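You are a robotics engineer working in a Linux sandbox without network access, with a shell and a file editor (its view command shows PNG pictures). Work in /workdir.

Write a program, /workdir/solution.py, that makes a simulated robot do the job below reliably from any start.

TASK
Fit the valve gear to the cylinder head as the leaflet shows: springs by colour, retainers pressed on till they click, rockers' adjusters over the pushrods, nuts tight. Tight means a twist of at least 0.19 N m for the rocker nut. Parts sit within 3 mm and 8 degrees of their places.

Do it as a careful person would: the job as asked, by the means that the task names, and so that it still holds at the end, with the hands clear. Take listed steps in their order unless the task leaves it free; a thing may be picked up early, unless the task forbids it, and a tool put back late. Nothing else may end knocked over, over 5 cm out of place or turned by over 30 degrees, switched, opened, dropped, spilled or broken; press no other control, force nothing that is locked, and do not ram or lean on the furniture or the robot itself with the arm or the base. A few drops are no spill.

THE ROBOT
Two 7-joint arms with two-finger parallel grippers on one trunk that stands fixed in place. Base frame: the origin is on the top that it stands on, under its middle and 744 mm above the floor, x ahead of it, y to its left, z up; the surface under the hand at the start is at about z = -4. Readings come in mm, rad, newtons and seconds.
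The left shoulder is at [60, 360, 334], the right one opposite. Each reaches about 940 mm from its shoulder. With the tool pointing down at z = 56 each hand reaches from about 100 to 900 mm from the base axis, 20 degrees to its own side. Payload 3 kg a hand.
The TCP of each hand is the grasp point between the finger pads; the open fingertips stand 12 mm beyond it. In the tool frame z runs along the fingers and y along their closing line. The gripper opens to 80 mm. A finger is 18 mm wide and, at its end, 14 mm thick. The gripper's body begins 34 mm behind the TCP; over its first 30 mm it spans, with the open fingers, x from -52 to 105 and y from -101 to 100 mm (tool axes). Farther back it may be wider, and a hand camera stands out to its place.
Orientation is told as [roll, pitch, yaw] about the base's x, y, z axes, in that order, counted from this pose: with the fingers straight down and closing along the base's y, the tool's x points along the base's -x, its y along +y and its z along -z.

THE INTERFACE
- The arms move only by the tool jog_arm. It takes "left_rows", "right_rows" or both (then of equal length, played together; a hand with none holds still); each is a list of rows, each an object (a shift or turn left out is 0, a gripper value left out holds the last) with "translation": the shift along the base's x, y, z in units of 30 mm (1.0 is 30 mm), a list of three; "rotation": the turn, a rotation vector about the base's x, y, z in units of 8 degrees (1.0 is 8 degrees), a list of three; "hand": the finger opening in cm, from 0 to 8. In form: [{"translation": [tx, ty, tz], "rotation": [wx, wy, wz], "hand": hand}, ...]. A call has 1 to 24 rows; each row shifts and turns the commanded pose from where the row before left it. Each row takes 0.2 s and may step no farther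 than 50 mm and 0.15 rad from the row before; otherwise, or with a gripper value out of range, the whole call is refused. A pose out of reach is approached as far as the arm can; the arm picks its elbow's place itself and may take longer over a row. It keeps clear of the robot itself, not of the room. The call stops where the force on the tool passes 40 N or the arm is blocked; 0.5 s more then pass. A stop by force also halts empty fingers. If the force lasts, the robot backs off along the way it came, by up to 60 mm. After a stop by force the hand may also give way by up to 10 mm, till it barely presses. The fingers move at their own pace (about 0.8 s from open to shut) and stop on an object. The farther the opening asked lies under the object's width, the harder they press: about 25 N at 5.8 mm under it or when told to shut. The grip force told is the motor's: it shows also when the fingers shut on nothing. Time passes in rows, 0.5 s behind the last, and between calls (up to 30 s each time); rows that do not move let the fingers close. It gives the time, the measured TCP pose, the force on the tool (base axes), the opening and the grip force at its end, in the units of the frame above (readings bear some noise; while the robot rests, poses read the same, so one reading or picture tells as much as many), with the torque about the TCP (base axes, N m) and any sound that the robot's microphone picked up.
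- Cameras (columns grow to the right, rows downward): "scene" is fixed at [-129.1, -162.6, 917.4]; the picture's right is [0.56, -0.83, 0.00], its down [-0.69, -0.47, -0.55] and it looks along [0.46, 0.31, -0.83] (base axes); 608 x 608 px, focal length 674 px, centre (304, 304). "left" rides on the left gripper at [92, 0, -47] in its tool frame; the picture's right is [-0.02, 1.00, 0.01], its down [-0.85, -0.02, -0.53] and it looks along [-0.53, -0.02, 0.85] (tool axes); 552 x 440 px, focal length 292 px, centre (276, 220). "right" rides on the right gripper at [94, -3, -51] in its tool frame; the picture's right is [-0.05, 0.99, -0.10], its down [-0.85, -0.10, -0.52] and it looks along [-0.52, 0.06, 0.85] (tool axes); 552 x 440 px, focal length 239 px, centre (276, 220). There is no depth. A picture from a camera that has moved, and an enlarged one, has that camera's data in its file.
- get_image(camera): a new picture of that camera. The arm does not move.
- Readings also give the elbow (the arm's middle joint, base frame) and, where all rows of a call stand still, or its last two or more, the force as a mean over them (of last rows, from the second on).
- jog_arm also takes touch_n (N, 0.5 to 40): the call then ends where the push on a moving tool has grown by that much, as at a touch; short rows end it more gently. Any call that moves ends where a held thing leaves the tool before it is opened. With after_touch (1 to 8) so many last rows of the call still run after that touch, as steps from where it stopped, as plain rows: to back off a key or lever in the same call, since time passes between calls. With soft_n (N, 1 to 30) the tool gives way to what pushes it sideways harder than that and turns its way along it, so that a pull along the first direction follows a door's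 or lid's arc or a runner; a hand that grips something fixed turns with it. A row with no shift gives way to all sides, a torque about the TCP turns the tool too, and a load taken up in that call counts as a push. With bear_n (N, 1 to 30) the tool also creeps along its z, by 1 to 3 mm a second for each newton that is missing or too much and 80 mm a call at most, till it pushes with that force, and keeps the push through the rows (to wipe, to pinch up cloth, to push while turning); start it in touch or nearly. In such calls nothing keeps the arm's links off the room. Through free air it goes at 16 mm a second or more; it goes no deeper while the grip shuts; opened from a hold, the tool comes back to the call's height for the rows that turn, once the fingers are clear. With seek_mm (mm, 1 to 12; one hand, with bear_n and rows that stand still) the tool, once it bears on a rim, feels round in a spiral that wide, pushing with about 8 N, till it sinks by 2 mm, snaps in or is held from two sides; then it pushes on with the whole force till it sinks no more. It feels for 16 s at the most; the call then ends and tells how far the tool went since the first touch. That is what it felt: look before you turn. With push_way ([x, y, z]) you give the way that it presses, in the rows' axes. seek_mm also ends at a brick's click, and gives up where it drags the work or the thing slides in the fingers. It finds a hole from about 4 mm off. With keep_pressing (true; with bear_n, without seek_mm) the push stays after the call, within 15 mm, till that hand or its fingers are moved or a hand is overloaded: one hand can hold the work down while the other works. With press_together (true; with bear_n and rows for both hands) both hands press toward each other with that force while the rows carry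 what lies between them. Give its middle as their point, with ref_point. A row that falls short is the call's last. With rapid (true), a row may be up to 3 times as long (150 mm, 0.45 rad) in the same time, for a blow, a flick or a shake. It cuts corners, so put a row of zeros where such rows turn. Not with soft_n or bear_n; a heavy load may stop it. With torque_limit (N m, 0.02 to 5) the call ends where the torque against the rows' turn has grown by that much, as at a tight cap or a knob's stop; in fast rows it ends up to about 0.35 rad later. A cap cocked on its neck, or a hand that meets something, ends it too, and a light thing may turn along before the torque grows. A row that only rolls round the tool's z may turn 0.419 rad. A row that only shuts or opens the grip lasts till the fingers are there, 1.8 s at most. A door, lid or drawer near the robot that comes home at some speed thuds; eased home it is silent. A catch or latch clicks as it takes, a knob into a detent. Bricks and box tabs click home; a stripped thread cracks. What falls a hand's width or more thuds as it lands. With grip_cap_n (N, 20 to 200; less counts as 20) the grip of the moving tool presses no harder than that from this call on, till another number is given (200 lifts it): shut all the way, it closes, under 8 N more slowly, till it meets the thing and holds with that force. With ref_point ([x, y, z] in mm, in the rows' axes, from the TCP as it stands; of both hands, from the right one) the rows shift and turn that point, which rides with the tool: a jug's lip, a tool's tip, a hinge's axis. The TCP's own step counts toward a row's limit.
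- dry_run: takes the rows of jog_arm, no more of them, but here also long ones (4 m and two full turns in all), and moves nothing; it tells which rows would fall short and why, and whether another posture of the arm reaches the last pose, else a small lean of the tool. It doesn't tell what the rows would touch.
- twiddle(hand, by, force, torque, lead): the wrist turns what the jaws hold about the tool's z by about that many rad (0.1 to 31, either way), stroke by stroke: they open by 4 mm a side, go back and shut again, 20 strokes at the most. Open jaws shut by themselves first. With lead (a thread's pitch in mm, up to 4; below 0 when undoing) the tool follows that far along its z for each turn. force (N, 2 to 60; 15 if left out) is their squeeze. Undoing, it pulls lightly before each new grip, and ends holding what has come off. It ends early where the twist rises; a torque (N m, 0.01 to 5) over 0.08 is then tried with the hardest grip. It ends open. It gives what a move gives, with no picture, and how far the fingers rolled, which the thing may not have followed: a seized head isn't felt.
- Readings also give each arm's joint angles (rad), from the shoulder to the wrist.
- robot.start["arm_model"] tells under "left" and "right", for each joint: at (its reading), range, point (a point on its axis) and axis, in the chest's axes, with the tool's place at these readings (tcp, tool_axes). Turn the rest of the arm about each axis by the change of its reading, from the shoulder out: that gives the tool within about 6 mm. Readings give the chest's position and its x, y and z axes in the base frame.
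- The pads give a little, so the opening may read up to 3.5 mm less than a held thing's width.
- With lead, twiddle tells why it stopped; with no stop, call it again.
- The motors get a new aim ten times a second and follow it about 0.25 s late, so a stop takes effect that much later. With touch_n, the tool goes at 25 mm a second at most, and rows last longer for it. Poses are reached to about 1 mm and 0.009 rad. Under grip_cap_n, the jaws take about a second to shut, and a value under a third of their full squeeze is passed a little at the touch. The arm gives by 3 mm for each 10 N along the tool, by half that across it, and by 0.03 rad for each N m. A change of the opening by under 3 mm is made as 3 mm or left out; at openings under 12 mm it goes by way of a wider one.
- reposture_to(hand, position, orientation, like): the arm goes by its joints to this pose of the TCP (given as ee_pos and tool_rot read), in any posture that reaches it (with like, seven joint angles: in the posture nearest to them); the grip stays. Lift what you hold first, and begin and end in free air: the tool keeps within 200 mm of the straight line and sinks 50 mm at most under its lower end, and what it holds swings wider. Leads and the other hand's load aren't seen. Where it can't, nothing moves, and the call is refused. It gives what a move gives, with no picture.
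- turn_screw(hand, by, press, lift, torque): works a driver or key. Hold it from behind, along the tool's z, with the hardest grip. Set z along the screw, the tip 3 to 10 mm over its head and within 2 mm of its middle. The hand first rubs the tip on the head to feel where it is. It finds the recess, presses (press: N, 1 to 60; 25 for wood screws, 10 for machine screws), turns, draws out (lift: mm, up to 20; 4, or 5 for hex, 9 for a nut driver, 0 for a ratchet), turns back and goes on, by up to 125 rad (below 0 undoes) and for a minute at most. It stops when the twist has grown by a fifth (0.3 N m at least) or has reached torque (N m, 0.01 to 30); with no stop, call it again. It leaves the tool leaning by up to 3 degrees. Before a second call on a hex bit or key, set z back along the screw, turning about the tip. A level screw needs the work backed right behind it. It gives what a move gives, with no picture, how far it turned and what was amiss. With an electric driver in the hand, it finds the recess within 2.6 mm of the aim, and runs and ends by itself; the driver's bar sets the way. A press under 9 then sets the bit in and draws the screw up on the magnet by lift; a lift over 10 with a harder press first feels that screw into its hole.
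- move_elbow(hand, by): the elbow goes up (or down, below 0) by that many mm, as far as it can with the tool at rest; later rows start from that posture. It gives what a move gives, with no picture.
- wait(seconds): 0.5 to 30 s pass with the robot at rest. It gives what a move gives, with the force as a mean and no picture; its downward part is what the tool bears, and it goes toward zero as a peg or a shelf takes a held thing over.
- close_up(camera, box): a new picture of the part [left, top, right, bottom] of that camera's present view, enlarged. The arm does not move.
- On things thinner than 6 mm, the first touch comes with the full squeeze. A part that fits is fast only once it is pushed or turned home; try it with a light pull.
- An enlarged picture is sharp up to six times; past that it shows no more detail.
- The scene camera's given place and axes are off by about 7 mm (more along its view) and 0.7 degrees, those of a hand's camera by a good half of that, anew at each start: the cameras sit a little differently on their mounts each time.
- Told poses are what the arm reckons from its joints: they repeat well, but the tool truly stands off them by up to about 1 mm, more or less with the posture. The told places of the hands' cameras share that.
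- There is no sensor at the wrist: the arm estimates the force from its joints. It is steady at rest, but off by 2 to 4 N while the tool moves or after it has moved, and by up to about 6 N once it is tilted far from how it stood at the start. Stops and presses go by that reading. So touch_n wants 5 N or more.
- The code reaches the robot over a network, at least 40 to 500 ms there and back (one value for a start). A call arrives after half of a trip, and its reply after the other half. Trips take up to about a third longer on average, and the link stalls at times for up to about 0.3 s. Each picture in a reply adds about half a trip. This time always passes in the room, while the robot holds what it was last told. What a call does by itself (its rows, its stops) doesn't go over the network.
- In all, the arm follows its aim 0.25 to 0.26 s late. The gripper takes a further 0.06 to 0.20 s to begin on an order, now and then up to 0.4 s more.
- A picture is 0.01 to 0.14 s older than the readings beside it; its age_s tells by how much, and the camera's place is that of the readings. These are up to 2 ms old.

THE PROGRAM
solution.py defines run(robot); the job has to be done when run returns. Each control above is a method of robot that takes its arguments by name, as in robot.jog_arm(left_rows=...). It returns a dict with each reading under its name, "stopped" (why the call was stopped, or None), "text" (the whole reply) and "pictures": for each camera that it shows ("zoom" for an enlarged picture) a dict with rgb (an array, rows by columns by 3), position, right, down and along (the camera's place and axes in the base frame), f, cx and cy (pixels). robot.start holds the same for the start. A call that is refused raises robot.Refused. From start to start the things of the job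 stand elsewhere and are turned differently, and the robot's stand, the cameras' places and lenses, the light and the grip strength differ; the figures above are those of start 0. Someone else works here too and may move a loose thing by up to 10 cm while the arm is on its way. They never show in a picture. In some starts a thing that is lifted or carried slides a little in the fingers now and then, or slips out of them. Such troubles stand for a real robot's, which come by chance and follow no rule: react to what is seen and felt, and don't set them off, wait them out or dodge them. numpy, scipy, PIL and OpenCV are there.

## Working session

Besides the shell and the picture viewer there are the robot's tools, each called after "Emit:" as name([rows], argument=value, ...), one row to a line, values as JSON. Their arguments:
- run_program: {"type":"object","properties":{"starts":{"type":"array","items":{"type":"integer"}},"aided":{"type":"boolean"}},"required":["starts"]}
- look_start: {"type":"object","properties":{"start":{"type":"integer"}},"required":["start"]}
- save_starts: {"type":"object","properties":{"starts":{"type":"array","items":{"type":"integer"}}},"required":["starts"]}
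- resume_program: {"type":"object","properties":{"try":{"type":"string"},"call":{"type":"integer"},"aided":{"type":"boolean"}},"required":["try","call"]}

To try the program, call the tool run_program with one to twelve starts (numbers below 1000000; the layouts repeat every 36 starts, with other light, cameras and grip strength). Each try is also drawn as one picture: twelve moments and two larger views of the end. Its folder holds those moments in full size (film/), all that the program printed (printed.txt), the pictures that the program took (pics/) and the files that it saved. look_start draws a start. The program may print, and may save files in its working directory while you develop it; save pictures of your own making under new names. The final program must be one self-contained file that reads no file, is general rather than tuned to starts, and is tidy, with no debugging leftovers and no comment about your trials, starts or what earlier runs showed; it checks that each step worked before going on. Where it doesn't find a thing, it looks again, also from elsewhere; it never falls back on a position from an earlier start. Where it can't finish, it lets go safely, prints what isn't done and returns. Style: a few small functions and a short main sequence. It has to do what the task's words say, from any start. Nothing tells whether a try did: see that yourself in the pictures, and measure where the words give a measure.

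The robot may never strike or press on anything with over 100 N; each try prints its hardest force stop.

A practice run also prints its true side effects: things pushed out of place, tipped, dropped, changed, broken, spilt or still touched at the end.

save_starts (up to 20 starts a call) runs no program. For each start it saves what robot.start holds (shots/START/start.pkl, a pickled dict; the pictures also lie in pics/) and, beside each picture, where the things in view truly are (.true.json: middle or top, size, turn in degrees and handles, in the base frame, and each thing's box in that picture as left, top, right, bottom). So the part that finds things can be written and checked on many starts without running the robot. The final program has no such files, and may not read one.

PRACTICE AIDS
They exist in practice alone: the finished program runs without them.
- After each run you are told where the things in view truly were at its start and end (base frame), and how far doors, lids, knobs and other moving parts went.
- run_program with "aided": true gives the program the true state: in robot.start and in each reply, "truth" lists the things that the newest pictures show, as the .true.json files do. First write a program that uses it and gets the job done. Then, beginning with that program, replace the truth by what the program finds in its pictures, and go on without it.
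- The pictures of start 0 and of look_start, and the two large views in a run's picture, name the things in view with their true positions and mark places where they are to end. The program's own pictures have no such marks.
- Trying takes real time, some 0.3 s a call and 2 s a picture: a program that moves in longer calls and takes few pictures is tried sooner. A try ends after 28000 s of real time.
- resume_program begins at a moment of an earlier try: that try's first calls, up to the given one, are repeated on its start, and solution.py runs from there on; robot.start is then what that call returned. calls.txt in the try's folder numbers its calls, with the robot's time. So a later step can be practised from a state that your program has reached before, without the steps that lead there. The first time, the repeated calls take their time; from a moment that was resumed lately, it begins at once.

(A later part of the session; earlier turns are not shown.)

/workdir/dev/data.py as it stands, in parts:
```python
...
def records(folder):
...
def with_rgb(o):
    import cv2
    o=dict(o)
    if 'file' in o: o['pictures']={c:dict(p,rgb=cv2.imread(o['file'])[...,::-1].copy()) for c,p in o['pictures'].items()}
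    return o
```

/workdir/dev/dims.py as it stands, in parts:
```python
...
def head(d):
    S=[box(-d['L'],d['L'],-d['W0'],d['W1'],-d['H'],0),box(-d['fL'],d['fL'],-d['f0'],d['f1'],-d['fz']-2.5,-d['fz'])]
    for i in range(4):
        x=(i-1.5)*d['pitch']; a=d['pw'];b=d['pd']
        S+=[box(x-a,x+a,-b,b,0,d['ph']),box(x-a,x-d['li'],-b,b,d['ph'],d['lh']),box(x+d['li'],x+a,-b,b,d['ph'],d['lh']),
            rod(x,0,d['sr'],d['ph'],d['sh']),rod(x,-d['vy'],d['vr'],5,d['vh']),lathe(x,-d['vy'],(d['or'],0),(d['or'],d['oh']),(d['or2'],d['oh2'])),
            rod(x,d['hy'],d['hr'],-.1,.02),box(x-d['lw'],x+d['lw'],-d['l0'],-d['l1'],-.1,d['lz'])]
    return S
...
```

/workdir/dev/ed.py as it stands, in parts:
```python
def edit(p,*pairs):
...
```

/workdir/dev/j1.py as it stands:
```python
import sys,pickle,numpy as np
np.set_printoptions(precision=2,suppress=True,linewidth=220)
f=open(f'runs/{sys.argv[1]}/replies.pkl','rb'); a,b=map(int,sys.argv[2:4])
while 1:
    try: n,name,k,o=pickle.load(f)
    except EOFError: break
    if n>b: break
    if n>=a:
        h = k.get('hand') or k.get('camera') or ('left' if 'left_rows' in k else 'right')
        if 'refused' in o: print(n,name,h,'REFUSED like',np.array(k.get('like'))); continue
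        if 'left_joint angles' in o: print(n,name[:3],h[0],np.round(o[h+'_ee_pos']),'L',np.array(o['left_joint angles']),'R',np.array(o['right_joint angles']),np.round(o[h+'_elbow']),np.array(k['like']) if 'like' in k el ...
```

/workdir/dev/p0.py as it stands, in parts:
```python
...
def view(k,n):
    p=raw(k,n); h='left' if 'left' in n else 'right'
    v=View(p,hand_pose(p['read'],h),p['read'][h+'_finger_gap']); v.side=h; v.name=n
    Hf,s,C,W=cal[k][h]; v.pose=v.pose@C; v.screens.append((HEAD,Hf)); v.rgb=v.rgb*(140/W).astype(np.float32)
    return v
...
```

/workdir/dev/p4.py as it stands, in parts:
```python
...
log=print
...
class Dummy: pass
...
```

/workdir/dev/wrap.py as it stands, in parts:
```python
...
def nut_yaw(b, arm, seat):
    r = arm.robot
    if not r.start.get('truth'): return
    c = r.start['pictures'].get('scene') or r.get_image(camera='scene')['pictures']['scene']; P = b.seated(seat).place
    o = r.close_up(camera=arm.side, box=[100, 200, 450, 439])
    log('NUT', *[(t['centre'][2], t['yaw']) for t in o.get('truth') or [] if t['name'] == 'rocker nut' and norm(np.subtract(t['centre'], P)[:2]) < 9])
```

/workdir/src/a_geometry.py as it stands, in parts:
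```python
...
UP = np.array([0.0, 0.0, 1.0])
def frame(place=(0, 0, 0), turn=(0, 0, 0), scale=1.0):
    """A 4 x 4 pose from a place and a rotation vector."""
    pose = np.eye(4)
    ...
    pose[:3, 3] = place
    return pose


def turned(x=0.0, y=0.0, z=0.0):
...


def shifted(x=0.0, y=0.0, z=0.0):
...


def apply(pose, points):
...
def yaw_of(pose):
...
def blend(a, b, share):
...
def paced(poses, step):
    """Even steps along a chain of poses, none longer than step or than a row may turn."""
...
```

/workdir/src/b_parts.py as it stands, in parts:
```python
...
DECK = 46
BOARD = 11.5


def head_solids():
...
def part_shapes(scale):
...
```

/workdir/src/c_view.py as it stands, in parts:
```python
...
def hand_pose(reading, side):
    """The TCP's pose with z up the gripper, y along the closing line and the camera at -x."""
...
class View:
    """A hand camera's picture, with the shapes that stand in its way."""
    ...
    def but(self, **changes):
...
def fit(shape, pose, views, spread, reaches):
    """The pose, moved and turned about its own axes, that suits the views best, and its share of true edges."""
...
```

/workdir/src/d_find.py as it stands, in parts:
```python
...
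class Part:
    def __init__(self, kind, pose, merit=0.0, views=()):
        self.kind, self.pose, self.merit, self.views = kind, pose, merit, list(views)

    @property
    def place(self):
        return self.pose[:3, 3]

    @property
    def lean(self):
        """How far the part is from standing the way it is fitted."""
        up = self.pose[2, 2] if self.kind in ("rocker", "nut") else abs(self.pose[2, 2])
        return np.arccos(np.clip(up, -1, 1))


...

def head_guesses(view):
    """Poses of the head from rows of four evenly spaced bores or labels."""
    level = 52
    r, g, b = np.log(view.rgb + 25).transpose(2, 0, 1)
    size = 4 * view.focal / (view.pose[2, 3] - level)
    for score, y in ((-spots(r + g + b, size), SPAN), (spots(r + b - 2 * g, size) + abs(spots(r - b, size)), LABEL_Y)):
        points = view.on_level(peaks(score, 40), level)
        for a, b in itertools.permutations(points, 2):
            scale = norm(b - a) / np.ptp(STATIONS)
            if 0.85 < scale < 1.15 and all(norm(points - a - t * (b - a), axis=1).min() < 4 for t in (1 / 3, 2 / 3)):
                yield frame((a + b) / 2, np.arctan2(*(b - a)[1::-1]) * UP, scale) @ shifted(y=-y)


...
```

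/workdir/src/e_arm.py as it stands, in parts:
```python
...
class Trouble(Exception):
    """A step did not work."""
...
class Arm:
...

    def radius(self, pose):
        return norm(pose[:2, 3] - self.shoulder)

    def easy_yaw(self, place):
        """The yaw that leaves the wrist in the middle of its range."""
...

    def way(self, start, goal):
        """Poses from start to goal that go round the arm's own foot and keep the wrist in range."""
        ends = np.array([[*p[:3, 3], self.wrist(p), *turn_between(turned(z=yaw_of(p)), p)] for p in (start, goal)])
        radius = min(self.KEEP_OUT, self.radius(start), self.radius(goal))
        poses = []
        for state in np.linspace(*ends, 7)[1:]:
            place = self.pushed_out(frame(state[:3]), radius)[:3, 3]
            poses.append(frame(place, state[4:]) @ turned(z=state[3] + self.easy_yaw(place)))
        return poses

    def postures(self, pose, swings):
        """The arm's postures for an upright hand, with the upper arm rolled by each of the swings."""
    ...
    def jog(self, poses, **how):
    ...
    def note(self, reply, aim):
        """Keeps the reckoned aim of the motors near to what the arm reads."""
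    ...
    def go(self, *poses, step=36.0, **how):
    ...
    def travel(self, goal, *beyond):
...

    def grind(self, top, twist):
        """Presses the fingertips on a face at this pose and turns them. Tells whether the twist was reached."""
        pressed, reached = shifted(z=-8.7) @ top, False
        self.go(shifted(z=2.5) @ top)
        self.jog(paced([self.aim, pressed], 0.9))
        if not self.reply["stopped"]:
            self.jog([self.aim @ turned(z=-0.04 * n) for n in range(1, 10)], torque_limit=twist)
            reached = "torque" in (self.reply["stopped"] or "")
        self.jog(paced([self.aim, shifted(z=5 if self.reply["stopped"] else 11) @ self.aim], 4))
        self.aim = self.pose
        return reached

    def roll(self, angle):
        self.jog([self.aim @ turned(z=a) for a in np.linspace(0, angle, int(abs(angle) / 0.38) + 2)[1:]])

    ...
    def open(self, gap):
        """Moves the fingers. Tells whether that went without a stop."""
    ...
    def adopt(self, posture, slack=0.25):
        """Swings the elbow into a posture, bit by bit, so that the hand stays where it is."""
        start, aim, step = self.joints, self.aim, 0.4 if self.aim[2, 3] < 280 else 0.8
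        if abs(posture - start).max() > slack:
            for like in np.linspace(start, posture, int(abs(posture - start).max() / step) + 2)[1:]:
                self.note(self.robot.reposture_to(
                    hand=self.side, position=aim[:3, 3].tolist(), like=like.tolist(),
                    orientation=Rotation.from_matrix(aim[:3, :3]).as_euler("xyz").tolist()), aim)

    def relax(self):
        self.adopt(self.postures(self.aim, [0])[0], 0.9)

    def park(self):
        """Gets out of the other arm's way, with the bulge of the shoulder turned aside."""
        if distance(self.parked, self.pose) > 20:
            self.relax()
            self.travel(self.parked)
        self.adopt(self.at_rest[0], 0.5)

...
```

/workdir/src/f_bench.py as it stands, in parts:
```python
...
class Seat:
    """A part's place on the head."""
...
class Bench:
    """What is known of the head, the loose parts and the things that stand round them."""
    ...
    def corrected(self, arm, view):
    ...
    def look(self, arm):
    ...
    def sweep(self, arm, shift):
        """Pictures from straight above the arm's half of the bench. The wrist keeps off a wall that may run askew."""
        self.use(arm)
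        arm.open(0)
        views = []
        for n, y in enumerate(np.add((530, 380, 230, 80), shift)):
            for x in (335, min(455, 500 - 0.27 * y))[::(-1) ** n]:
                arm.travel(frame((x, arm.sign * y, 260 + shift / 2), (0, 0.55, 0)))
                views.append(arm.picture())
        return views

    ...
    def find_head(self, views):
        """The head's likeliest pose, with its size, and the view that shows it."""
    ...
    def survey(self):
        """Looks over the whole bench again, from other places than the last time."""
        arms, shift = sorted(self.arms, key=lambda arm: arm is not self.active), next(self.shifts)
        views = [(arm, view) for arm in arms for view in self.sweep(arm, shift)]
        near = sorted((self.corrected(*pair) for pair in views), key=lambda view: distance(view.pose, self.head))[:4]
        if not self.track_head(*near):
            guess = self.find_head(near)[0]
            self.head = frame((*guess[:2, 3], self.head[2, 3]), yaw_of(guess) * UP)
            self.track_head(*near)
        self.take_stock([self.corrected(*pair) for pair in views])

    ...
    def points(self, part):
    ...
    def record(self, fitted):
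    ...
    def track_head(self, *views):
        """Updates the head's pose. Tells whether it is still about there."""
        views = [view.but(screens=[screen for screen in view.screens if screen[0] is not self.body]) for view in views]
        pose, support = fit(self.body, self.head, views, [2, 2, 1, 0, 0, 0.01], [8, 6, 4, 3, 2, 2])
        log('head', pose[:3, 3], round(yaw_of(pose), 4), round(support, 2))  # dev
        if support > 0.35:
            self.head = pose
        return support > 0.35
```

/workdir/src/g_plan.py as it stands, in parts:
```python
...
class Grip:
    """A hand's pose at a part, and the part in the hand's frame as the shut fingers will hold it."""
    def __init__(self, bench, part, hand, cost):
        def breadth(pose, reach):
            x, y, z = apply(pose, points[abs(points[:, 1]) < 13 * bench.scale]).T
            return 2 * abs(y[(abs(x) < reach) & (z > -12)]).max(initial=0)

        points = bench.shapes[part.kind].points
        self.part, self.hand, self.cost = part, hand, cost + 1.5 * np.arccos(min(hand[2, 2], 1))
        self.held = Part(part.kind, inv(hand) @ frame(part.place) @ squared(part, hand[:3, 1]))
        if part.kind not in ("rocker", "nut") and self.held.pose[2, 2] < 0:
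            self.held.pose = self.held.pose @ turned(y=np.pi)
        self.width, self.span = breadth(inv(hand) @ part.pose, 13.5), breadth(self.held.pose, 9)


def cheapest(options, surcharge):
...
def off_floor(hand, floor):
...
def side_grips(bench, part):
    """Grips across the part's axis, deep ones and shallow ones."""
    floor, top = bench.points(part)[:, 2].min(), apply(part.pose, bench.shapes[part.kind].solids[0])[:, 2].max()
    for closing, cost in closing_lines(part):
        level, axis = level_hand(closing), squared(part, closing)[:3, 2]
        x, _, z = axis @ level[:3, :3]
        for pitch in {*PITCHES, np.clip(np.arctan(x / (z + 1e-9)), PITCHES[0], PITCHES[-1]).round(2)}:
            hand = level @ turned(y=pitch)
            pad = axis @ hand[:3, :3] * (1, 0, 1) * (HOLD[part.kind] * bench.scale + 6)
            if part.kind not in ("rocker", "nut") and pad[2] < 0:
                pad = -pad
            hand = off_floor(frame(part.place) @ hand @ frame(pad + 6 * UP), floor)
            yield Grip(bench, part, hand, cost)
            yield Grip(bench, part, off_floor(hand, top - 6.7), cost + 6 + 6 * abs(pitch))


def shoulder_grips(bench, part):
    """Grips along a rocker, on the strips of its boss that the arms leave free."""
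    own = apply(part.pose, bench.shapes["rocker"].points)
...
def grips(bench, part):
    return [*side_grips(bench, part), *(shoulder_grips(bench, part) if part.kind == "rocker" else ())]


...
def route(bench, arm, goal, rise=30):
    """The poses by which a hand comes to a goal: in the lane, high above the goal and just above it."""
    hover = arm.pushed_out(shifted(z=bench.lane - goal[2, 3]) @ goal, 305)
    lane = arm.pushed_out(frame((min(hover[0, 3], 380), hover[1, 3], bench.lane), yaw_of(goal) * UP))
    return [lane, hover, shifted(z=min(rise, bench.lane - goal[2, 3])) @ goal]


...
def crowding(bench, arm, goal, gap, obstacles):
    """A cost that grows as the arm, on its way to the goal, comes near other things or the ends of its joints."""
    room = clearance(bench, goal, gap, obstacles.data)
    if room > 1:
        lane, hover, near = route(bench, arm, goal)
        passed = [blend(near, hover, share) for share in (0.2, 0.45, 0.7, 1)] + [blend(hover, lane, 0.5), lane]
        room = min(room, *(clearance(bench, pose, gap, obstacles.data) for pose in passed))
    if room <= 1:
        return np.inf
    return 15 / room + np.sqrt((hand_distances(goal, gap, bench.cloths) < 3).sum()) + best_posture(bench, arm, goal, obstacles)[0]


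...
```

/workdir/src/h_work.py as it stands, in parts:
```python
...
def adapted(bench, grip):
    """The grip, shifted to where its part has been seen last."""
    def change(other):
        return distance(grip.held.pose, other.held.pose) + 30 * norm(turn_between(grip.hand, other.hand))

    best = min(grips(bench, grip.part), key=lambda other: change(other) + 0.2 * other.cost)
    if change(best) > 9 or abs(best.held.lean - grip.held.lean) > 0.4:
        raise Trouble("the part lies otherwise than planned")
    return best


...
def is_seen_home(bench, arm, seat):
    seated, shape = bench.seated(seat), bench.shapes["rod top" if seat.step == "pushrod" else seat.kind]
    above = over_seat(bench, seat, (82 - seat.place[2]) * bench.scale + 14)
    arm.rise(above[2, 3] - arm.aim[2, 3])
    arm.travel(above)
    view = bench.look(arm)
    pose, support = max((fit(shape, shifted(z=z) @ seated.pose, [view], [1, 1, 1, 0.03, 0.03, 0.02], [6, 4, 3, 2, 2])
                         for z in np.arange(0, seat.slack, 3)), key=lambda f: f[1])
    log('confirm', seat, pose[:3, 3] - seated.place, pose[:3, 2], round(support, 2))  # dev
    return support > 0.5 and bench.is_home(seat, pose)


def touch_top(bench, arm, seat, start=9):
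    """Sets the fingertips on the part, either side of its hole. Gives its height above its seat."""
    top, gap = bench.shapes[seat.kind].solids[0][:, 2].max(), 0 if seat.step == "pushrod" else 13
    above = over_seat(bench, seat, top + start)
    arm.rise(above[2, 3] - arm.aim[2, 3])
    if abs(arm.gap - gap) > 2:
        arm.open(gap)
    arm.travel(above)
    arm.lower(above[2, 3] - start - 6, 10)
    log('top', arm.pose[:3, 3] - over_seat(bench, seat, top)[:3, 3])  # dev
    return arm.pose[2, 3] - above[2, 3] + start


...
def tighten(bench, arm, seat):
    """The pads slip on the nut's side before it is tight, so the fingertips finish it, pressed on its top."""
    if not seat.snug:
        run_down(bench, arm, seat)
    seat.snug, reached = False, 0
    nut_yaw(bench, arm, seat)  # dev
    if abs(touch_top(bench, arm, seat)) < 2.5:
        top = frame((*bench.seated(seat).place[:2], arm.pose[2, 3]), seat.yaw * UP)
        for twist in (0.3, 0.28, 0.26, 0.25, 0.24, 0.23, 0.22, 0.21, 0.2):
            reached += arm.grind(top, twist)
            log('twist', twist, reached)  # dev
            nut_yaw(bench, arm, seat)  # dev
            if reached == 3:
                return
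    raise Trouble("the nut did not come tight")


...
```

```bash
cd /workdir && cat > dev/j2.py <<'E'
import sys,pickle,glob,numpy as np
np.set_printoptions(precision=2,suppress=True,linewidth=220)
for fn in sorted(glob.glob(f'runs/{sys.argv[1]}*/replies.pkl')):
    f=open(fn,'rb'); S=[];far=0;prev={}
    while 1:
        try: n,name,k,o=pickle.load(f)
        except EOFError: break
        for h,s in (('left',1),('right',-1)):
            if h+'_joint angles' in o:
                q=np.array(o[h+'_joint angles']); p=np.array(o[h+'_ee_pos']); r=np.hypot(p[0]-60,p[1]-360*s)
                st=('B' if q[1]>0 and abs(q[2])>1.6 else 'F' if abs(q[2])>1.8 else 'P' if q[1]>0 else 'A')
                if prev.get(h)!=st:
                    if st in 'BF': S.append(f'{st}{h[0]}#{n}:r{r:.0f},{q[1]:.1f},{q[2]:.1f}')
                    far+=st=='P'
                prev[h]=st
    print(fn[5:17],'far',far,len(S),*S[:9])
E
python3 dev/j2.py '03[1457]'
```

```text
031_start36/ far 32 17 Br#50:r310,1.2,2.1 Fl#199:r482,-0.9,2.0 Fl#211:r482,-0.9,1.9 Fl#240:r294,-0.6,1.8 Fl#276:r521,-0.9,2.1 Fl#328:r266,-0.1,2.3 Fl#339:r521,-0.9,2.1 Fl#465:r212,-0.4,2.2 Fl#473:r271,-0.3,2.2
031_start44/ far 5 8 Fl#72:r292,-0.2,2.6 Fl#99:r301,-0.9,1.9 Fl#126:r304,-0.5,2.0 Fl#150:r340,-0.5,1.8 Fl#164:r445,-0.8,1.8 Fl#189:r273,-0.1,2.4 Fl#280:r218,-0.2,1.9 Fl#289:r273,-0.4,2.0
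031_start48/ far 8 14 Br#50:r313,1.3,2.1 Fl#136:r402,-0.7,1.8 Fl#149:r361,-0.2,2.3 Fl#163:r445,-0.7,1.9 Fl#221:r285,-0.8,1.9 Fl#258:r224,-0.6,1.8 Fr#300:r133,-1.1,1.8 Fr#308:r134,-1.0,1.8 Fr#316:r135,-1.0,1.9
031_start50/ far 9 7 Br#50:r310,1.3,2.1 Fl#89:r510,-0.9,2.0 Fl#145:r291,-0.0,1.8 Fl#174:r391,-0.4,2.1 Fl#283:r217,-0.3,2.2 Fl#291:r288,-0.3,2.2 Fl#303:r287,-0.7,1.8
034_start44/ far 54 4 Fr#83:r569,-0.5,1.9 Fl#202:r291,-1.1,1.8 Fl#324:r273,-1.2,1.8 Fr#716:r364,-1.1,-1.8
034_start48/ far 55 0
034_start50/ far 25 0
034_start69/ far 64 33 Fl#67:r528,-0.3,2.0 Br#678:r320,0.8,-2.1 Br#696:r320,0.8,-2.1 Br#714:r320,0.8,-2.1 Br#732:r320,0.8,-2.1 Br#750:r320,0.8,-2.1 Br#768:r320,0.8,-2.1 Br#786:r320,0.8,-2.1 Br#804:r320,0.8,-2.1
035_start39/ far 32 0
035_start46/ far 40 0
035_start49/ far 22 0
035_start69/ far 20 1 Fl#63:r520,-0.3,2.0
037_start37/ far 42 1 Fr#79:r561,-0.4,2.0
037_start46/ far 3 1 Fr#80:r714,-0.9,2.2
037_start50/ far 27 0
037_start53/ far 69 1 Fl#62:r592,-0.7,2.0
```

```bash
cd /workdir && python3 dev/j1.py 034_start69 660 684 | sed 's/L \[[^]]*\]//' | cut -c1-170; python3 dev/j1.py 037_start53 58 78 | sed 's/R \[[^]]*\]//' | grep " l " | cut -c1-170; cat src/a_geometry.py | sed -n 1,75p
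```

```text
660 jog r [ 305. -133.  159.]  R [ 0.73 -0.3   0.02  2.93  0.04  0.52  0.67] [  48. -368.  660.] 
661 jog r [ 305. -132.  159.]  R [ 0.72 -0.3   0.04  2.93  0.02  0.51  0.68] [  48. -367.  660.] 
663 jog r [ 305. -132.  202.]  R [ 0.72 -0.44  0.04  2.9   0.02  0.68  0.68] [  13. -397.  655.] 
664 jog r [ 305. -132.  202.]  R [ 0.72 -0.44  0.04  2.9   0.02  0.68  0.68] [  13. -397.  655.] 
665 jog r [ 305. -132.  202.]  R [ 0.72 -0.44  0.04  2.9   0.02  0.69  0.68] [  14. -396.  655.] 
666 rep l [291. 710. 300.]  R [ 0.72 -0.44  0.04  2.9   0.02  0.69  0.68] [-162.  558.  470.] [ 0.55 -1.3  -1.4   2.39 -1.33  1.51  0.28]
667 jog r [ 377. -401.  202.]  R [ 0.38 -0.57 -0.61  2.92 -0.46  0.76 -0.73] [ -28. -446.  637.] 
668 rep r [ 377. -401.  202.]  R [ 0.13 -0.51 -0.31  2.94 -0.23  0.71 -0.9 ] [ -22. -396.  648.] [ 0.13 -0.53 -0.3   2.93 -0.23  0.73 -0.89]
669 rep r [ 377. -401.  202.]  R [-0.12 -0.49 -0.01  2.94 -0.01  0.69 -1.05] [ -17. -352.  651.] [-0.13 -0.49  0.    2.94  0.    0.69 -1.05]
671 jog r [ 363. -398.  203.]  R [-0.22 -0.23  0.37  2.69 -0.43  1.22 -0.54] [  69. -332.  659.] 
673 jog r [ 222. -381.   40.]  R [-0.23  0.13  0.36  3.01 -0.83  0.74  0.04] [ 180. -358.  638.] 
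675 jog r [ 222. -381.   30.]  R [-0.23  0.18  0.34  2.99 -0.89  0.73  0.09] [ 197. -363.  630.] 
676 jog r [ 223. -381.   17.]  R [-0.21  0.26  0.3   2.96 -0.97  0.72  0.16] [ 219. -369.  619.] 
677 jog r [ 223. -381.   67.]  R [ 2.18  0.85 -1.26  3.03  0.87  0.93 -1.13] [ -20. -106.  523.] 
678 jog r [ 378. -400.  202.]  R [ 2.13  0.81 -2.11  2.88  0.85  0.97 -1.66] [  15. -154.  584.] 
679 jog r [ 378. -400.  202.]  R [ 2.13  0.81 -2.11  2.88  0.85  0.97 -1.66] [  15. -154.  583.] 
680 rep l [291. 710. 300.]  R [ 2.13  0.81 -2.11  2.88  0.85  0.97 -1.66] [-162.  560.  467.] [ 0.55 -1.3  -1.4   2.39 -1.33  1.51  0.28]
681 rep r [ 378. -400.  202.]  R [ 2.12  0.82 -2.1   2.88  0.86  0.98 -1.67] [  16. -150.  580.] [ 1.75  0.59 -1.76  2.89  0.71  0.92 -1.56]
682 rep r [ 378. -400.  202.]  R [ 2.1   0.83 -2.09  2.87  0.87  0.99 -1.68] [  17. -146.  577.] [ 1.38  0.37 -1.41  2.9   0.57  0.88 -1.45]
683 rep r [ 378. -400.  202.]  R [ 0.28 -0.54 -0.49  2.92 -0.36  0.74 -0.79] [ -25. -425.  643.] [ 1.    0.16 -1.06  2.91  0.42  0.83 -1.35]
684 rep r [ 378. -401.  202.]  R [ 0.2  -0.52 -0.39  2.93 -0.29  0.72 -0.85] [ -22. -408.  646.] [ 0.62 -0.06 -0.7   2.92  0.28  0.79 -1.25]
58 rep l [290. 710. 300.] L [-0.46 -0.4  -0.51  2.52 -0.23  0.98 -0.6 ]  [ -9. 371. 653.] [-0.49 -0.48 -0.47  2.51 -0.27  1.03 -0.57]
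59 rep l [290. 710. 300.] L [-0.98 -0.35 -0.    2.53 -0.01  0.96 -0.78]  [ 42. 334. 659.] [-0.99 -0.35  0.    2.53 -0.    0.96 -0.79]
60 jog l [290. 710. 300.] L [-0.98 -0.35 -0.01  2.53 -0.    0.96 -0.79]  [ 42. 334. 659.] 
61 jog l [ 318. -102.  203.] L [-0.77 -0.52  1.8   2.24  0.67  0.9   0.83]  [ -8. 181. 599.] 
62 jog l [ 322. -171.  195.] L [-0.96 -0.67  1.97  2.    0.75  0.99  0.98]  [ -4. 134. 561.] 
64 jog l [ 322. -171.  195.] L [-1.14 -0.49  2.2   2.02  0.52  0.89 -0.39]  [ 41. 157. 589.] 
66 jog l [ 321. -171.  196.] L [-1.36 -0.38  2.44  2.04  0.34  0.83 -1.76]  [ 75. 176. 603.] 
68 jog l [ 322. -171.  195.] L [-1.42 -0.37  2.5   2.04  0.3   0.82 -3.24]  [ 82. 179. 605.] 
70 jog l [ 322. -171.  205.] L [-1.41 -0.35  2.49  2.04  0.29  0.84 -3.23]  [ 82. 184. 608.] 
71 jog l [ 322. -171.  204.] L [-1.41 -0.35  2.49  2.04  0.29  0.84 -3.23]  [ 82. 184. 608.] 
72 jog l [ 322. -171.  204.] L [-1.41 -0.35  2.49  2.04  0.29  0.84 -3.23]  [ 82. 184. 608.] 
73 rep l [ 322. -171.  204.] L [-1.18 -0.45  2.23  2.02  0.46  0.89 -3.34]  [ 50. 167. 597.] [-1.05 -0.26  2.14  2.04  0.25  0.84 -3.2 ]
74 rep l [ 322. -171.  204.] L [-1.12 -0.48  2.17  2.02  0.51  0.9  -3.37]  [ 40. 161. 593.] [-0.69 -0.17  1.78  2.04  0.2   0.84 -3.17]
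75 rep l [ 322. -171.  204.] L [ 0.18  0.5   1.    2.01 -0.54  0.92 -2.67]  [236. 258. 589.] [-0.33 -0.08  1.42  2.04  0.16  0.83 -3.14]
76 rep l [ 322. -171.  205.] L [ 0.48  0.36  0.66  2.03 -0.29  0.85 -2.84]  [188. 235. 607.] [ 0.03  0.01  1.07  2.04  0.12  0.83 -3.11]
77 rep l [ 322. -171.  204.] L [ 0.62  0.33  0.52  2.04 -0.22  0.83 -2.89]  [174. 229. 610.] [ 0.39  0.1   0.71  2.04  0.08  0.82 -3.09]
78 rep l [ 323. -171.  204.] L [ 0.85  0.3   0.27  2.04 -0.11  0.82 -2.96]  [154. 219. 613.] [ 0.75  0.19  0.36  2.04  0.04  0.82 -3.06]
"""Fits the valve gear to the cylinder head: springs, retainers, pushrods, rockers and nuts.

Models of the head and the parts are fitted to the edges in the hand cameras' pictures. A part that
lies badly, or that the other arm has to fit, is first stood up on a free spot of the mat.
"""
import copy
import heapq
import itertools

import cv2
import numpy as np
from numpy.linalg import inv, norm
from scipy import ndimage
from scipy.spatial import ConvexHull, cKDTree
from scipy.spatial.transform import Rotation

# ---------------------------------------------------------------- geometry

UP = np.array([0.0, 0.0, 1.0])


def frame(place=(0, 0, 0), turn=(0, 0, 0), scale=1.0):
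    """A 4 x 4 pose from a place and a rotation vector."""
    pose = np.eye(4)
    pose[:3, :3] = cv2.Rodrigues(np.array(turn, float))[0] * scale
    pose[:3, 3] = place
    return pose


def turned(x=0.0, y=0.0, z=0.0):
    return frame(turn=(x, y, z))


def shifted(x=0.0, y=0.0, z=0.0):
    return frame((x, y, z))


def apply(pose, points):
    return np.asarray(points, float) @ pose[:3, :3].T + pose[:3, 3]


def unit(vector):
    return vector / norm(vector)


def distance(a, b):
    return norm(a[:3, 3] - b[:3, 3])


def turn_between(a, b):
    return Rotation.from_matrix(b[:3, :3] @ a[:3, :3].T).as_rotvec()


def yaw_of(pose):
    return np.arctan2(pose[1, 0] - pose[0, 1], pose[0, 0] + pose[1, 1])


def blend(a, b, share):
    pose = frame(turn=share * turn_between(a, b)) @ a
    pose[:3, 3] = a[:3, 3] + share * (b[:3, 3] - a[:3, 3])
    return pose


def paced(poses, step):
    """Even steps along a chain of poses, none longer than step or than a row may turn."""
    lengths = [max(distance(a, b) / step, norm(turn_between(a, b)) / 0.13, 1e-6) for a, b in zip(poses, poses[1:])]
    marks = np.r_[0, np.cumsum(lengths)]
    shares = np.interp(np.linspace(0, marks[-1], int(marks[-1]) + 2)[1:-1], marks, np.arange(len(poses)))
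    return [blend(poses[int(s)], poses[int(s) + 1], s % 1) for s in shares] + [poses[-1]]


def box(x0, x1, y0, y1, z0, z1):
    return np.array(list(itertools.product((x0, x1), (y0, y1), (z0, z1))), float)
```

```bash
cd /workdir && export OMP_NUM_THREADS=1 OPENBLAS_NUM_THREADS=1; for s in 37 50 53; do grep "^head " runs/037_start$s/log.txt | awk '{print $NF}' | sort -n | awk '{a[NR]=$1} END {print NR, a[1],a[2],a[3],a[4],a[8],a[12],a[16],a[20],a[int(NR/2)],a[NR]}'; done; cd dev; python3 - <<'E'
from ed import edit
edit('a_geometry.py',("import copy\n","import contextlib\nimport copy\n"))
edit('d_find.py',("def head_guesses(view):","def head_guesses(view, level=52):"),("    level = 52\n",""))
edit('e_arm.py',
("    def way(self, start, goal):",'''    def drawn_in(self, pose):
        """The pose, brought near enough to the shoulder for the elbow to swing freely."""
        home = np.array([340, self.shoulder[1], pose[2, 3]]) - pose[:3, 3]
        return next(near for near in (frame(share * home) @ pose for share in np.linspace(0, 1, 41)) if self.radius(near) < 430)

    def way(self, start, goal):'''),
("    def radius(self, pose):",'''    @property
    def load(self):
        """The upward force on the hand and the torque about the vertical."""
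        return np.array([self.reply[self.side + "_wrist_force"][2], self.reply[self.side + "_torque"][2]])

    def radius(self, pose):'''),
(("    def grind(","    def roll("),'''    def grind(self, top, force):
        """Presses the fingertips on a face at this pose and turns them. Gives the twist, or None after a stop by force."""
        self.go(shifted(z=2.5) @ top)
        idle = self.load
        self.jog(paced([self.aim, shifted(z=-7) @ top], 0.9))
        if not self.reply["stopped"]:
            pressed = shifted(z=-np.clip((force + idle[0] - self.load[0]) / 2.8, 1, 3.5)) @ self.aim
            self.jog(paced([self.aim, pressed], 1.2) + [pressed @ turned(z=-0.04 * n) for n in range(1, 11)], torque_limit=0.5)
        twist, forced = self.load[1], "torque" not in (self.reply["stopped"] or "torque")
        self.jog(paced([self.aim, shifted(z=5 if self.reply["stopped"] else 13) @ self.aim], 4))
        self.aim = self.pose
        return None if forced else twist - self.load[1]

'''),
(("        if abs(posture - start).max() > slack:","    def park("),'''        if abs(posture - start).max() > slack:
            with contextlib.suppress(self.robot.Refused):
                for like in np.linspace(start, posture, int(abs(posture - start).max() / step) + 2)[1:]:
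                    self.note(self.robot.reposture_to(
                        hand=self.side, position=aim[:3, 3].tolist(), like=like.tolist(),
                        orientation=Rotation.from_matrix(aim[:3, :3]).as_euler("xyz").tolist()), aim)

    def relax(self, slack=0.9):
        if self.radius(self.aim) > 440:
            self.go(self.drawn_in(self.aim))
        self.adopt(self.postures(self.aim, [0])[0], slack)

'''))
edit('f_bench.py',
("""        views = []
        for wrist in (2.25, 0.75, -0.75, -2.25):
            arm.travel(above @ turned(z=arm.easy_yaw(place) + arm.sign * wrist))
""","""        poses, views = [above @ turned(z=arm.easy_yaw(place) + arm.sign * wrist) for wrist in (2.25, 0.75, -0.75, -2.25)], []
        arm.travel(arm.drawn_in(poses[0]))
        arm.relax(0.5)
        for pose in poses:
            arm.travel(pose)
"""),
("""        if not self.track_head(*near):
            guess = self.find_head(near)[0]
            self.head = frame((*guess[:2, 3], self.head[2, 3]), yaw_of(guess) * UP)
            self.track_head(*near)
""","""        if not self.track_head(*near):
            raise Trouble("the cylinder head was not found")
"""),
(('        """Updates the head\'s pose.',"        log('head'"),'''        """Updates the head's pose, also if it has been moved. Tells whether the views show it."""
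        def fitted(guess):
            return fit(self.body, guess, views, [2, 2, 1, 0, 0, 0.01], [8, 6, 4, 3, 2, 2])

        views = [view.but(screens=[screen for screen in view.screens if screen[0] is not self.body]) for view in views]
        pose, support = fitted(self.head)
        if support < 0.52:
            guesses = [frame(guess[:3, 3], yaw_of(guess) * UP) for view in views for guess in head_guesses(view, self.head[2, 3])]
            guesses += [shifted(x, y) @ self.head for x in (-7, 0, 7) for y in (-7, 0, 7)]
            pose, support = fitted(max(map(fitted, guesses), key=lambda f: f[1])[0])
'''))
edit('g_plan.py',
("    return [lane, hover, shifted","    return [arm.drawn_in(lane), hover, shifted"),
("[blend(near, hover, share) for share in (0.2, 0.45, 0.7, 1)] + [blend(hover, lane, 0.5), lane]","[blend(near, hover, share) for share in (0.2, 0.45, 0.7)] + [blend(hover, lane, n / 3) for n in range(4)]"),
)
E
cd ..; sed -n 1,200p src/c_view.py; sed -n 75,130p src/a_geometry.py; cat dev/p4.py
```

```text
40 0.52 0.55 0.56 0.56 0.58 0.61 0.62 0.62 0.62 0.7
15 0.52 0.54 0.58 0.59 0.63 0.63   0.63 0.68
51 0.21 0.23 0.23 0.23 0.25 0.51 0.55 0.56 0.57 0.67
# ---------------------------------------------------------------- pictures

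def hand_pose(reading, side):
    """The TCP's pose with z up the gripper, y along the closing line and the camera at -x."""
    pose = frame(reading[side + "_ee_pos"])
    pose[:3, :3] = Rotation.from_euler("xyz", reading[side + "_tool_rot"]).as_matrix()
    return pose


def finger_solids(gap):
    g = gap / 2
    return [solid * (1, s, 1) for s in (-1, 1) for solid in (
        box(-10.5, 10.5, g - 1, g + 15.5, -13.5, 8),
        np.vstack([box(-11, 11, g + 7, g + 16, 6, 7), box(-12, 12, g + 9, g + 26, 24, 35)]))]


def likeness(rgb, kind):
    """From 0 to 1: how well colours suit a kind of thing."""
    r, g, b = np.moveaxis(np.log((rgb + 10) / 150), -1, 0)
    mean, spread = np.float32(TINTS[kind])
    misfit = (((np.stack([r - g, g - b, (r + g + b) / 3], -1) - mean) / spread) ** 2).sum(-1)
    return 1 / (1 + (misfit / 4) ** 2)


class View:
    """A hand camera's picture, with the shapes that stand in its way."""

    def __init__(self, picture, hand, gap):
        self.rgb = cv2.GaussianBlur(picture["rgb"].astype(np.float32), (0, 0), 0.7)
        self.focal, self.centre = picture["f"], np.array([picture["cx"], picture["cy"]]) - 0.5
        self.pose = frame(picture["position"])
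        self.pose[:3, :3] = Rotation.from_matrix(np.c_[picture["right"], picture["down"], picture["along"]]).as_matrix()
        self.hand, self.screens = hand, [(Shape(finger_solids(gap), 30), hand)]
        self.unhanded = self.clear()
        background = cv2.medianBlur(np.uint8(self.rgb), 2 * int(40 * self.focal / max(self.pose[2, 3], 120)) + 1)
        self.stands_out = 1 - likeness(140 * (self.rgb + 10) / (np.float32(background) + 10), "unchanged")

    def but(self, **changes):
        view = copy.copy(self)
        vars(view).update(changes)
        return view

    def project(self, points):
        return self.centre + self.focal * points[..., :2] / np.maximum(points[..., 2:], 1)

    def pixels(self, points):
        return self.project(apply(inv(self.pose), points))

    def on_level(self, pixels, z):
        rays = np.c_[(np.reshape(pixels, (-1, 2)) - self.centre) / self.focal, np.ones(len(pixels))] @ self.pose[:3, :3].T
        return self.pose[:3, 3] + rays * (z - self.pose[2, 3]) / np.minimum(rays[:, 2:], -0.05)

    def colours(self, pixels):
        grid = np.atleast_2d(pixels[..., 0]).astype(np.float32), np.atleast_2d(pixels[..., 1]).astype(np.float32)
        return cv2.remap(self.rgb, *grid, cv2.INTER_LINEAR, borderMode=cv2.BORDER_REPLICATE).reshape(*pixels.shape[:-1], 3)

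    def semblance(self, kind, where=...):
        """How well pixels suit a kind of part. Metal may glare, and wood may have the colour of brass."""
        tints = [kind, "glare"] if kind in ("nut", "rocker") else [kind]
        like = np.max([likeness(self.rgb[where], tint) for tint in tints], 0)
        return like * self.stands_out[where] if kind == "nut" else like

    def shows(self, points):
        pixels = self.pixels(points)
        seen = (pixels > 2).all(1) & (pixels < np.array(self.rgb.shape[1::-1]) - 3).all(1)
        for shape, pose in self.screens:
            seen[seen] = ~shape.hides(apply(inv(pose), self.pose[:3, 3]), apply(inv(pose), points[seen]))
        return seen

    def clear(self):
        """A mask of the pixels that none of the screens covers."""
        mask = np.ones(self.rgb.shape[:2], np.uint8)
        for shape, pose in self.screens:
            for solid in shape.solids:
                cv2.fillConvexPoly(mask, cv2.convexHull(np.int32(self.pixels(apply(pose, solid)).round())), 0)
        return mask

    def outline(self, shape, pose):
        """The shape's edge points in sight and their directions, in its own frame."""
        index = shape.edges(apply(inv(pose), self.pose[:3, 3]))
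        index = index[self.shows(apply(pose, shape.points[index]))]
        return shape.points[index], shape.tangents[index]

    def match(self, points, tangents, relative, reach):
        """The picture's nearest edges across an outline: their pixels, normals and strengths."""
        pixels = self.project(apply(relative, points))
        along = self.project(apply(relative, points + 0.1 * tangents)) - pixels
        along /= norm(along, axis=1, keepdims=True) + 1e-9
        normal = along[:, ::-1] * (1, -1)
        step = max(0.5, reach / 12)
        offsets = np.arange(-reach - 2 * step, reach + 2.01 * step, step)
        lines = pixels[:, None] + offsets[:, None] * normal[:, None]
        profile = sum(self.colours(lines + k * along[:, None]) for k in (-1.5, 0, 1.5)) / 3
        slope = norm(profile[:, 2:] - profile[:, :-2], axis=2) / (2 * step) / (profile.mean((1, 2)) + 25)[:, None]
        a, m, b = slope[:, :-2], slope[:, 1:-1], slope[:, 2:]
        merit = ((m >= a) & (m > b)) * m / (m + 0.1) * np.exp(-(offsets[2:-2] / reach) ** 2)
        k = np.arange(len(pixels)), merit.argmax(1)
        shift = offsets[2 + k[1]] + step * np.clip(0.5 * (b[k] - a[k]) / (2 * m[k] - a[k] - b[k] + 1e-9), -1, 1)
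        return pixels + shift[:, None] * normal, normal, (merit[k] > 0) * m[k] ** 2 / (m[k] ** 2 + 0.06 ** 2)


def adjust(sightings, spread, reaches):
    """Robust least squares for the x that lays each (shape, view, place), at place(x), on the view's edges."""
    spread = np.array(spread, float)
    x, support = np.zeros(len(spread)), 0.0
    for n, reach in enumerate(reaches):
        if n % 3 == 0:
            outlines = [(view, place, *view.outline(shape, place(x * spread))) for shape, view, place in sightings]
        rows, strengths = [], []
        for view, place, points, tangents in outlines:
            if len(points) > 8:
                poses = inv(view.pose) @ [place((x + dx) * spread) for dx in np.r_[[0 * x], 1e-3 * np.eye(len(x))]]
                target, normal, strength = view.match(points, tangents, poses[0], reach)
                rows.append([((view.project(apply(pose, points)) - target) * normal).sum(1) for pose in poses])
                strengths.append(strength)
        if not rows:
            return x * spread, 0.0
        rows, strength = np.hstack(rows), np.concatenate(strengths)
        error, slopes, step = rows[0], (rows[1:] - rows[0]).T / 1e-3, 0 * x
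        for _ in range(5):
            weight = strength / (1 + ((error + slopes @ step) / max(0.5, reach / 4)) ** 2) / reach ** 2
            step = -np.linalg.solve(slopes.T @ (slopes * weight[:, None]) + np.eye(len(x)), slopes.T @ (weight * error) + x)
        x += step
        support = np.mean(strength * np.exp(-(error + slopes @ step) ** 2))
    return x * spread, support


def fit(shape, pose, views, spread, reaches):
    """The pose, moved and turned about its own axes, that suits the views best, and its share of true edges."""
    def place(x):
        return pose @ frame(x[:3], x[3:])

    best, support = adjust([(shape, view, place) for view in views], spread, reaches)
    return place(best), support




def lathe(x, y, *profile, sides=20):
    """The corners of an upright turned solid, from (radius, height) pairs."""
    a = np.arange(sides) * 2 * np.pi / sides
    return np.vstack([np.c_[x + 1.01 * r * np.sin(a), y + 1.01 * r * np.cos(a), z + 0 * a] for r, z in profile])


def drum(x, y, radius, z0, z1, sides=20):
    return lathe(x, y, (radius, z0), (radius, z1), sides=sides)


class Shape:
    """A union of convex solids, with points strung along their edges."""

    def __init__(self, solids, spacing, floor=-np.inf):
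        self.solids, self.corners, self.planes, rows = solids, np.vstack(solids), [], []
        for corners in solids:
            hull = ConvexHull(corners)
            normals = hull.equations[:, :3]
            self.planes.append(np.unique(hull.equations.round(5), axis=0))
            for i, k in np.ndindex(hull.neighbors.shape):
                j = hull.neighbors[i, k]
                if i < j and normals[i] @ normals[j] < 0.9999:
                    a, b = corners[np.delete(hull.simplices[i], k)]
                    count = int(norm(b - a) / spacing + 0.7)
                    rows += [(a + (n + 0.5) / count * (b - a), (b - a) / norm(b - a), normals[i], normals[j])
                             for n in range(count)]
        self.points, self.tangents, self.left, self.right = np.array(
            [row for row in rows if row[0][2] > floor]).transpose(1, 0, 2)
        self.sharp = (self.left * self.right).sum(1) < 0.8
        self.middles = np.array([solid.mean(0) for solid in solids])
        self.radii = np.array([norm(solid - solid.mean(0), axis=1).max() for solid in solids])

    def hides(self, eye, points):
        """Which of the points the shape hides from the eye."""
        hidden = np.zeros(len(points), bool)
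        rays, middles = points - eye, self.middles - eye
        lengths = norm(rays, axis=1)
        end = 1 - 0.6 / lengths
        aside = (middles ** 2).sum(1) - (middles @ rays.T / lengths).max(1, initial=0) ** 2
        for planes in itertools.compress(self.planes, aside < self.radii ** 2):
            slope = planes[:, :3] @ rays.T + 1e-9
            cut = -(planes[:, :3] @ eye + planes[:, 3])[:, None] / slope
            enter, leave = np.where(slope < 0, cut, 0).max(0), np.where(slope > 0, cut, 2).min(0)
            hidden |= (enter < leave - 1e-4) & (enter < end)
        return hidden

    def edges(self, eye):
        """The indices of the points on the creases and outlines that the eye sees."""
        rays = eye - self.points
        a, b = (rays * self.left).sum(1) > 0, (rays * self.right).sum(1) > 0
        index = np.flatnonzero((a != b) | (self.sharp & a & b))
        return index[~self.hides(eye, self.points[index])]


from data import *
import os
load_src(globals(),'g')
log=print
cal=pickle.load(open('/workdir/dev/cal.pkl','rb'))
NAMES={'red valve spring':'red spring','blue valve spring':'blue spring','spring retainer':'retainer','rocker nut':'nut','pushrod':'pushrod','rocker arm':'rocker'}
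class Dummy: pass
def bench_for(folder,limit=24):
    k=int(folder.split('start')[1])%36; R=records(folder); r=Dummy(); r.start=R[0][3]; b=Bench(r)
    if os.path.exists(f'/workdir/runs/{folder}/cal.pkl'):
        c=pickle.load(open(f'/workdir/runs/{folder}/cal.pkl','rb')); b.head=c['head']; s=c['scale']
        for a in b.arms: a.mount,a.gain=c[a.side]
    else:
        Hf,s,_,_=cal[k]['left']; b.head=frame(Hf[:3,3],yaw_of(Hf)*UP)
        for a in b.arms: a.mount=cal[k][a.side][2]; a.gain=np.float32(140/cal[k][a.side][3])
    b.scale=s; b.shapes=part_shapes(s); b.record([])
    A={a.side:a for a in b.arms}; V=[]; T=[]
    for n,name,kw,o in R:
        if 'left_ee_pos' in o: last=o
        if name=='get_image' and len(V)<limit:
            h=kw['camera']; V.append(b.corrected(A[h],View(with_rgb(o)['pictures'][h],hand_pose(last,h),last[h+'_finger_gap']))); V[-1].n=n; V[-1].truth=o.get('truth')
        for t in o.get('truth') or []:
            if len(V)<=24 and not any(t['name']==u['name'] and norm(np.subtract(t['centre'],u['centre']))<8 for u in T): T.append(t)
    return b,V,T or truth(k)
if __name__=='__main__':
    for f in sys.argv[1:]:
        print('==',f); b,V,T=bench_for(f); t0=time.time(); log=lambda *a: a[0]=='found' and print('  ',*a); b.take_stock(V[:16]); print('t',round(time.time()-t0),b.colours); used=[]
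        pickle.dump({k:getattr(b,k) for k in ('leaflet','cloths','rack','mat','colours')}|dict(loose=[(p.kind,p.pose,p.merit) for p in b.loose]),open(f'/workdir/runs/{f}/stock.pkl','wb'))
        for t in T:
            if t['name'] in NAMES:
                m=[p for p in b.loose if p.kind==NAMES[t['name']] and norm((p.place-t['centre'])[:2])<6]; used+=m
                if not m or abs(np.degrees(m[0].lean)-t['tilt'])>10: print('BAD',t['name'],t['centre'],t['tilt'],[(p.place,round(np.degrees(p.lean)),round(p.merit,2)) for p in m])
        for p in b.loose:
            if p not in used and (p.kind not in ("nut","retainer") or p.lean>.1 or p.merit<.5): print('EXTRA',p.kind,p.place,round(p.lean,2),round(p.merit,2))
```

```bash
cd /workdir && export OMP_NUM_THREADS=1 OPENBLAS_NUM_THREADS=1; cd dev; python3 - <<'E'
from ed import edit
edit('g_plan.py',
("""        def breadth(pose, reach):
            x, y, z = apply(pose, points[abs(points[:, 1]) < 13 * bench.scale]).T
            return 2 * abs(y[(abs(x) < reach) & (z > -12)]).max(initial=0)
""","""        def breadth(pose, reach, depth=12):
            x, y, z = apply(pose, points[abs(points[:, 1]) < 13 * bench.scale]).T
            return 2 * abs(y[(abs(x) < reach) & (z > -depth)]).max(initial=0)
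"""),
("""breadth(self.held.pose, 9)
""","""breadth(self.held.pose, 9)
        self.firm = self.span > 0.965 * breadth(self.held.pose, np.inf, np.inf)
"""),
('''    """Grips across the part's axis, deep ones and shallow ones."""''','''    """Grips across the part's axis: deep ones, shallow ones and ones that spare the mat's edge."""'''),
("""            yield Grip(bench, part, off_floor(hand, top - 6.7), cost + 6 + 6 * abs(pitch))
""","""            yield Grip(bench, part, off_floor(hand, top - 6.7), cost + 6 + 6 * abs(pitch))
            if part.lean > 0.2 and floor + 5 < bench.board < top - 6.7:
                yield Grip(bench, part, off_floor(hand, bench.board - 0.5), cost + 6)
                yield from (Grip(bench, part, frame(aside * level[:3, 0]) @ hand, cost + 4) for aside in (-4.5, 4.5))
"""),
("    return [*side_grips(bench, part), *(shoulder_grips(bench, part) if part.kind == \"rocker\" else ())]",
"""    across = [grip for grip in side_grips(bench, part) if grip.firm]
    return across + list(shoulder_grips(bench, part)) if part.kind == "rocker" else across"""),
)
edit('h_work.py',
("    best = min(grips(bench, grip.part), key=lambda other: change(other) + 0.2 * other.cost)\n    if change(best)","    best = min(grips(bench, grip.part), key=lambda other: change(other) + 0.2 * other.cost, default=None)\n    if not best or change(best)"),
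("""    seated, shape = bench.seated(seat), bench.shapes["rod top" if seat.step == "pushrod" else seat.kind]
    above""","    above"),
("""    view = bench.look(arm)
    pose, support = max((fit(shape, shifted""","""    view = bench.look(arm)
    bench.track_head(view)
    seated, shape = bench.seated(seat), bench.shapes["rod top" if seat.step == "pushrod" else seat.kind]
    pose, support = max((fit(shape, shifted"""),
(("    seat.snug, reached = False, 0","    raise Trouble(\"the nut did not"),"""    seat.snug, twists = False, []
    nut_yaw(bench, arm, seat)  # dev
    if abs(touch_top(bench, arm, seat)) < 2.5:
        top = frame((*bench.seated(seat).place[:2], arm.pose[2, 3]), seat.yaw * UP)
        for n in range(10):
            twist = arm.grind(top @ turned(z=-0.13 * (n % 4)), 25 / bench.scale)
            log('twist', twist)  # dev
            nut_yaw(bench, arm, seat)  # dev
            twists += [] if twist is None else [twist]
            if len(twists) > 2 and np.mean(twists[-4:]) > TIGHT:
                return
"""),
("0 if seat.step == \"pushrod\" else 13\n","{\"pushrod\": 0, \"nut\": 16}.get(seat.step, 13)\n"),
)
edit('b_parts.py',("BOARD = 11.5\n","BOARD = 11.5\nTIGHT = 0.2\n"))
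E
cd ..; python3 dev/mk.py; cat > dev/h1.py <<'E'
from p4 import *
import p4
np.set_printoptions(precision=2,suppress=True,linewidth=200)
def state(folder,st):
    R=records(folder); r=Dummy(); r.start=R[0][3]; b=Bench(r); d=pickle.load(open(f'/workdir/runs/{folder}/state_{st}.pkl','rb')); vars(b).update(d)
    b.loose=[Part(*p) for p in d['loose']]; b.active=b.arms[d['active']]; b.shapes=part_shapes(b.scale); b.record([Seat(f[0],f[2]) for f in d['fitted']])
    for a in b.arms: a.mount,a.gain=d[a.side]
    return b,R
def views(b,R,lo,hi):
    A={a.side:a for a in b.arms}
    for n,name,kw,o in R:
        if 'left_ee_pos' in o: last=o
        if name=='get_image' and lo<=n<=hi and kw['camera']!='scene':
            h=kw['camera']; v=b.corrected(A[h],View(with_rgb(o)['pictures'][h],hand_pose(last,h),last[h+'_finger_gap'])); v.n=n; v.truth=o.get('truth'); yield v
if __name__=='__main__':
    p4.log=lambda *a: print('   ',*a,end='')
    f,st,lo,hi=sys.argv[1:5]; b,R=state(f,st); H=b.head.copy()
    for v in views(b,R,int(lo),int(hi)):
        print(v.n,v.hand[:3,3],[t['centre'] for t in v.truth if t['name']=='cylinder head'],end=''); t0=time.time()
        for d in eval(sys.argv[5]):
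            b.head=frame((d[0],d[1],0))@H@turned(z=d[2]); b.track_head(v)
        print(' t',round(time.time()-t0))
E
grep -n "=====" runs/037_start37/log.txt | sed -n '2p;10p;11p;18p;19p'; python3 dev/h1.py 037_start53 nut2 1316 1345 "[(0,0,0),(60,30,0.3)]"
```

```text
LINT name nut_yaw
LINT global tighten nut_yaw
243:===== blue spring 2 call 152 t 315.5
1013:===== pushrod 2 call 617 t 1293.3
1073:===== pushrod 3 call 652 t 1360.8
1681:===== nut 2 call 1025 t 2170.5
1803:===== nut 3 call 1113 t 2439.5
1324 [ 354.6 -439.4  204.2] [[327.0, -165.0, 68.0]]    head [ 324.52 -167.15   56.52] -1.2905 0.56    head [ 381.26 -142.77   56.36] -0.9756 0.2 t 2
1326 [ 337.2 -435.6   62.1] [[327.0, -165.0, 68.0]]    head [ 313.82 -179.66   56.33] -1.277 0.0    head [ 373.82 -149.66   56.33] -0.977 0.0 t 1
1333 [ 369.  -443.1  204.5] [[327.0, -165.0, 68.0]]    head [ 328.7  -166.09   56.3 ] -1.2827 0.51    head [ 381.72 -142.43   56.49] -0.9766 0.29 t 2
1337 [ 312.4 -147.8  204.1] [[327.0, -165.0, 68.0]]    head [ 325.61 -165.55   56.15] -1.301 0.61    head [ 373.55 -150.24   56.16] -0.9783 0.15 t 2
1344 [ 467.  -461.   203.7] [[327.0, -165.0, 68.0]]    head [ 323.82 -169.54   57.17] -1.2739 0.57    head [ 373.24 -136.57   56.29] -0.9776 0.15 t 1
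```

```bash
cd /workdir && export OMP_NUM_THREADS=1 OPENBLAS_NUM_THREADS=1; python3 dev/g1.py 14 10 3 1 | cut -c1-230
```

```text
027_start1 L1 rests 5 swaps 14 t110
   EARLY before pushrod: rocker 1 l [407. 150.  14.] lean 0.03 tilt 0.15 q3 0.0 gap 38 gc 9.1 held [-16.2  -0.1  -8.6] 0.16 c 22.2 REST [ 388. -210.   14.] 0.00 c 4.1
025_start39 L3 rests 3 swaps 12 t95
028_start46 L10 rests 9 swaps 15 t179
   rocker 4 r [150.  -4.   9.] lean 1.53 tilt 0.23 q3 0.0 gap 39 gc 6.6 held [ -1.4  -0.  -18.7] 1.38 c 53.9 REST [ 388. -210.   22.] 0.98 c 37.4 t6.8
   nut 4 r [ 228. -306.   10.] lean 1.56 tilt 0.70 q3 0.0 gap 43 gc 9.8 held [ 4.2  0.  -2.5] 2.26 c 59.2 REST [ 388. -210.   21.] 1.56 c 38.2 t14.0
028_start50 L14 rests 7 swaps 12 t128
   nut 4 l [ 148. -236.   12.] lean 1.60 tilt 0.30 q3 0.0 gap 36 gc 0.4 held [-5.2  0.  -4.2] 1.90 c 52.2 REST [ 268. -132.   23.] 1.60 c 38.5 t9.6
```

```bash
cd /workdir && export OMP_NUM_THREADS=1 OPENBLAS_NUM_THREADS=1; python3 dev/mk.py; (nice -n 15 python3 dev/g1.py > dev/g1.out 2>&1) > /dev/null 2>&1 &
sleep 5
```

```text
LINT name nut_yaw
LINT global tighten nut_yaw
```

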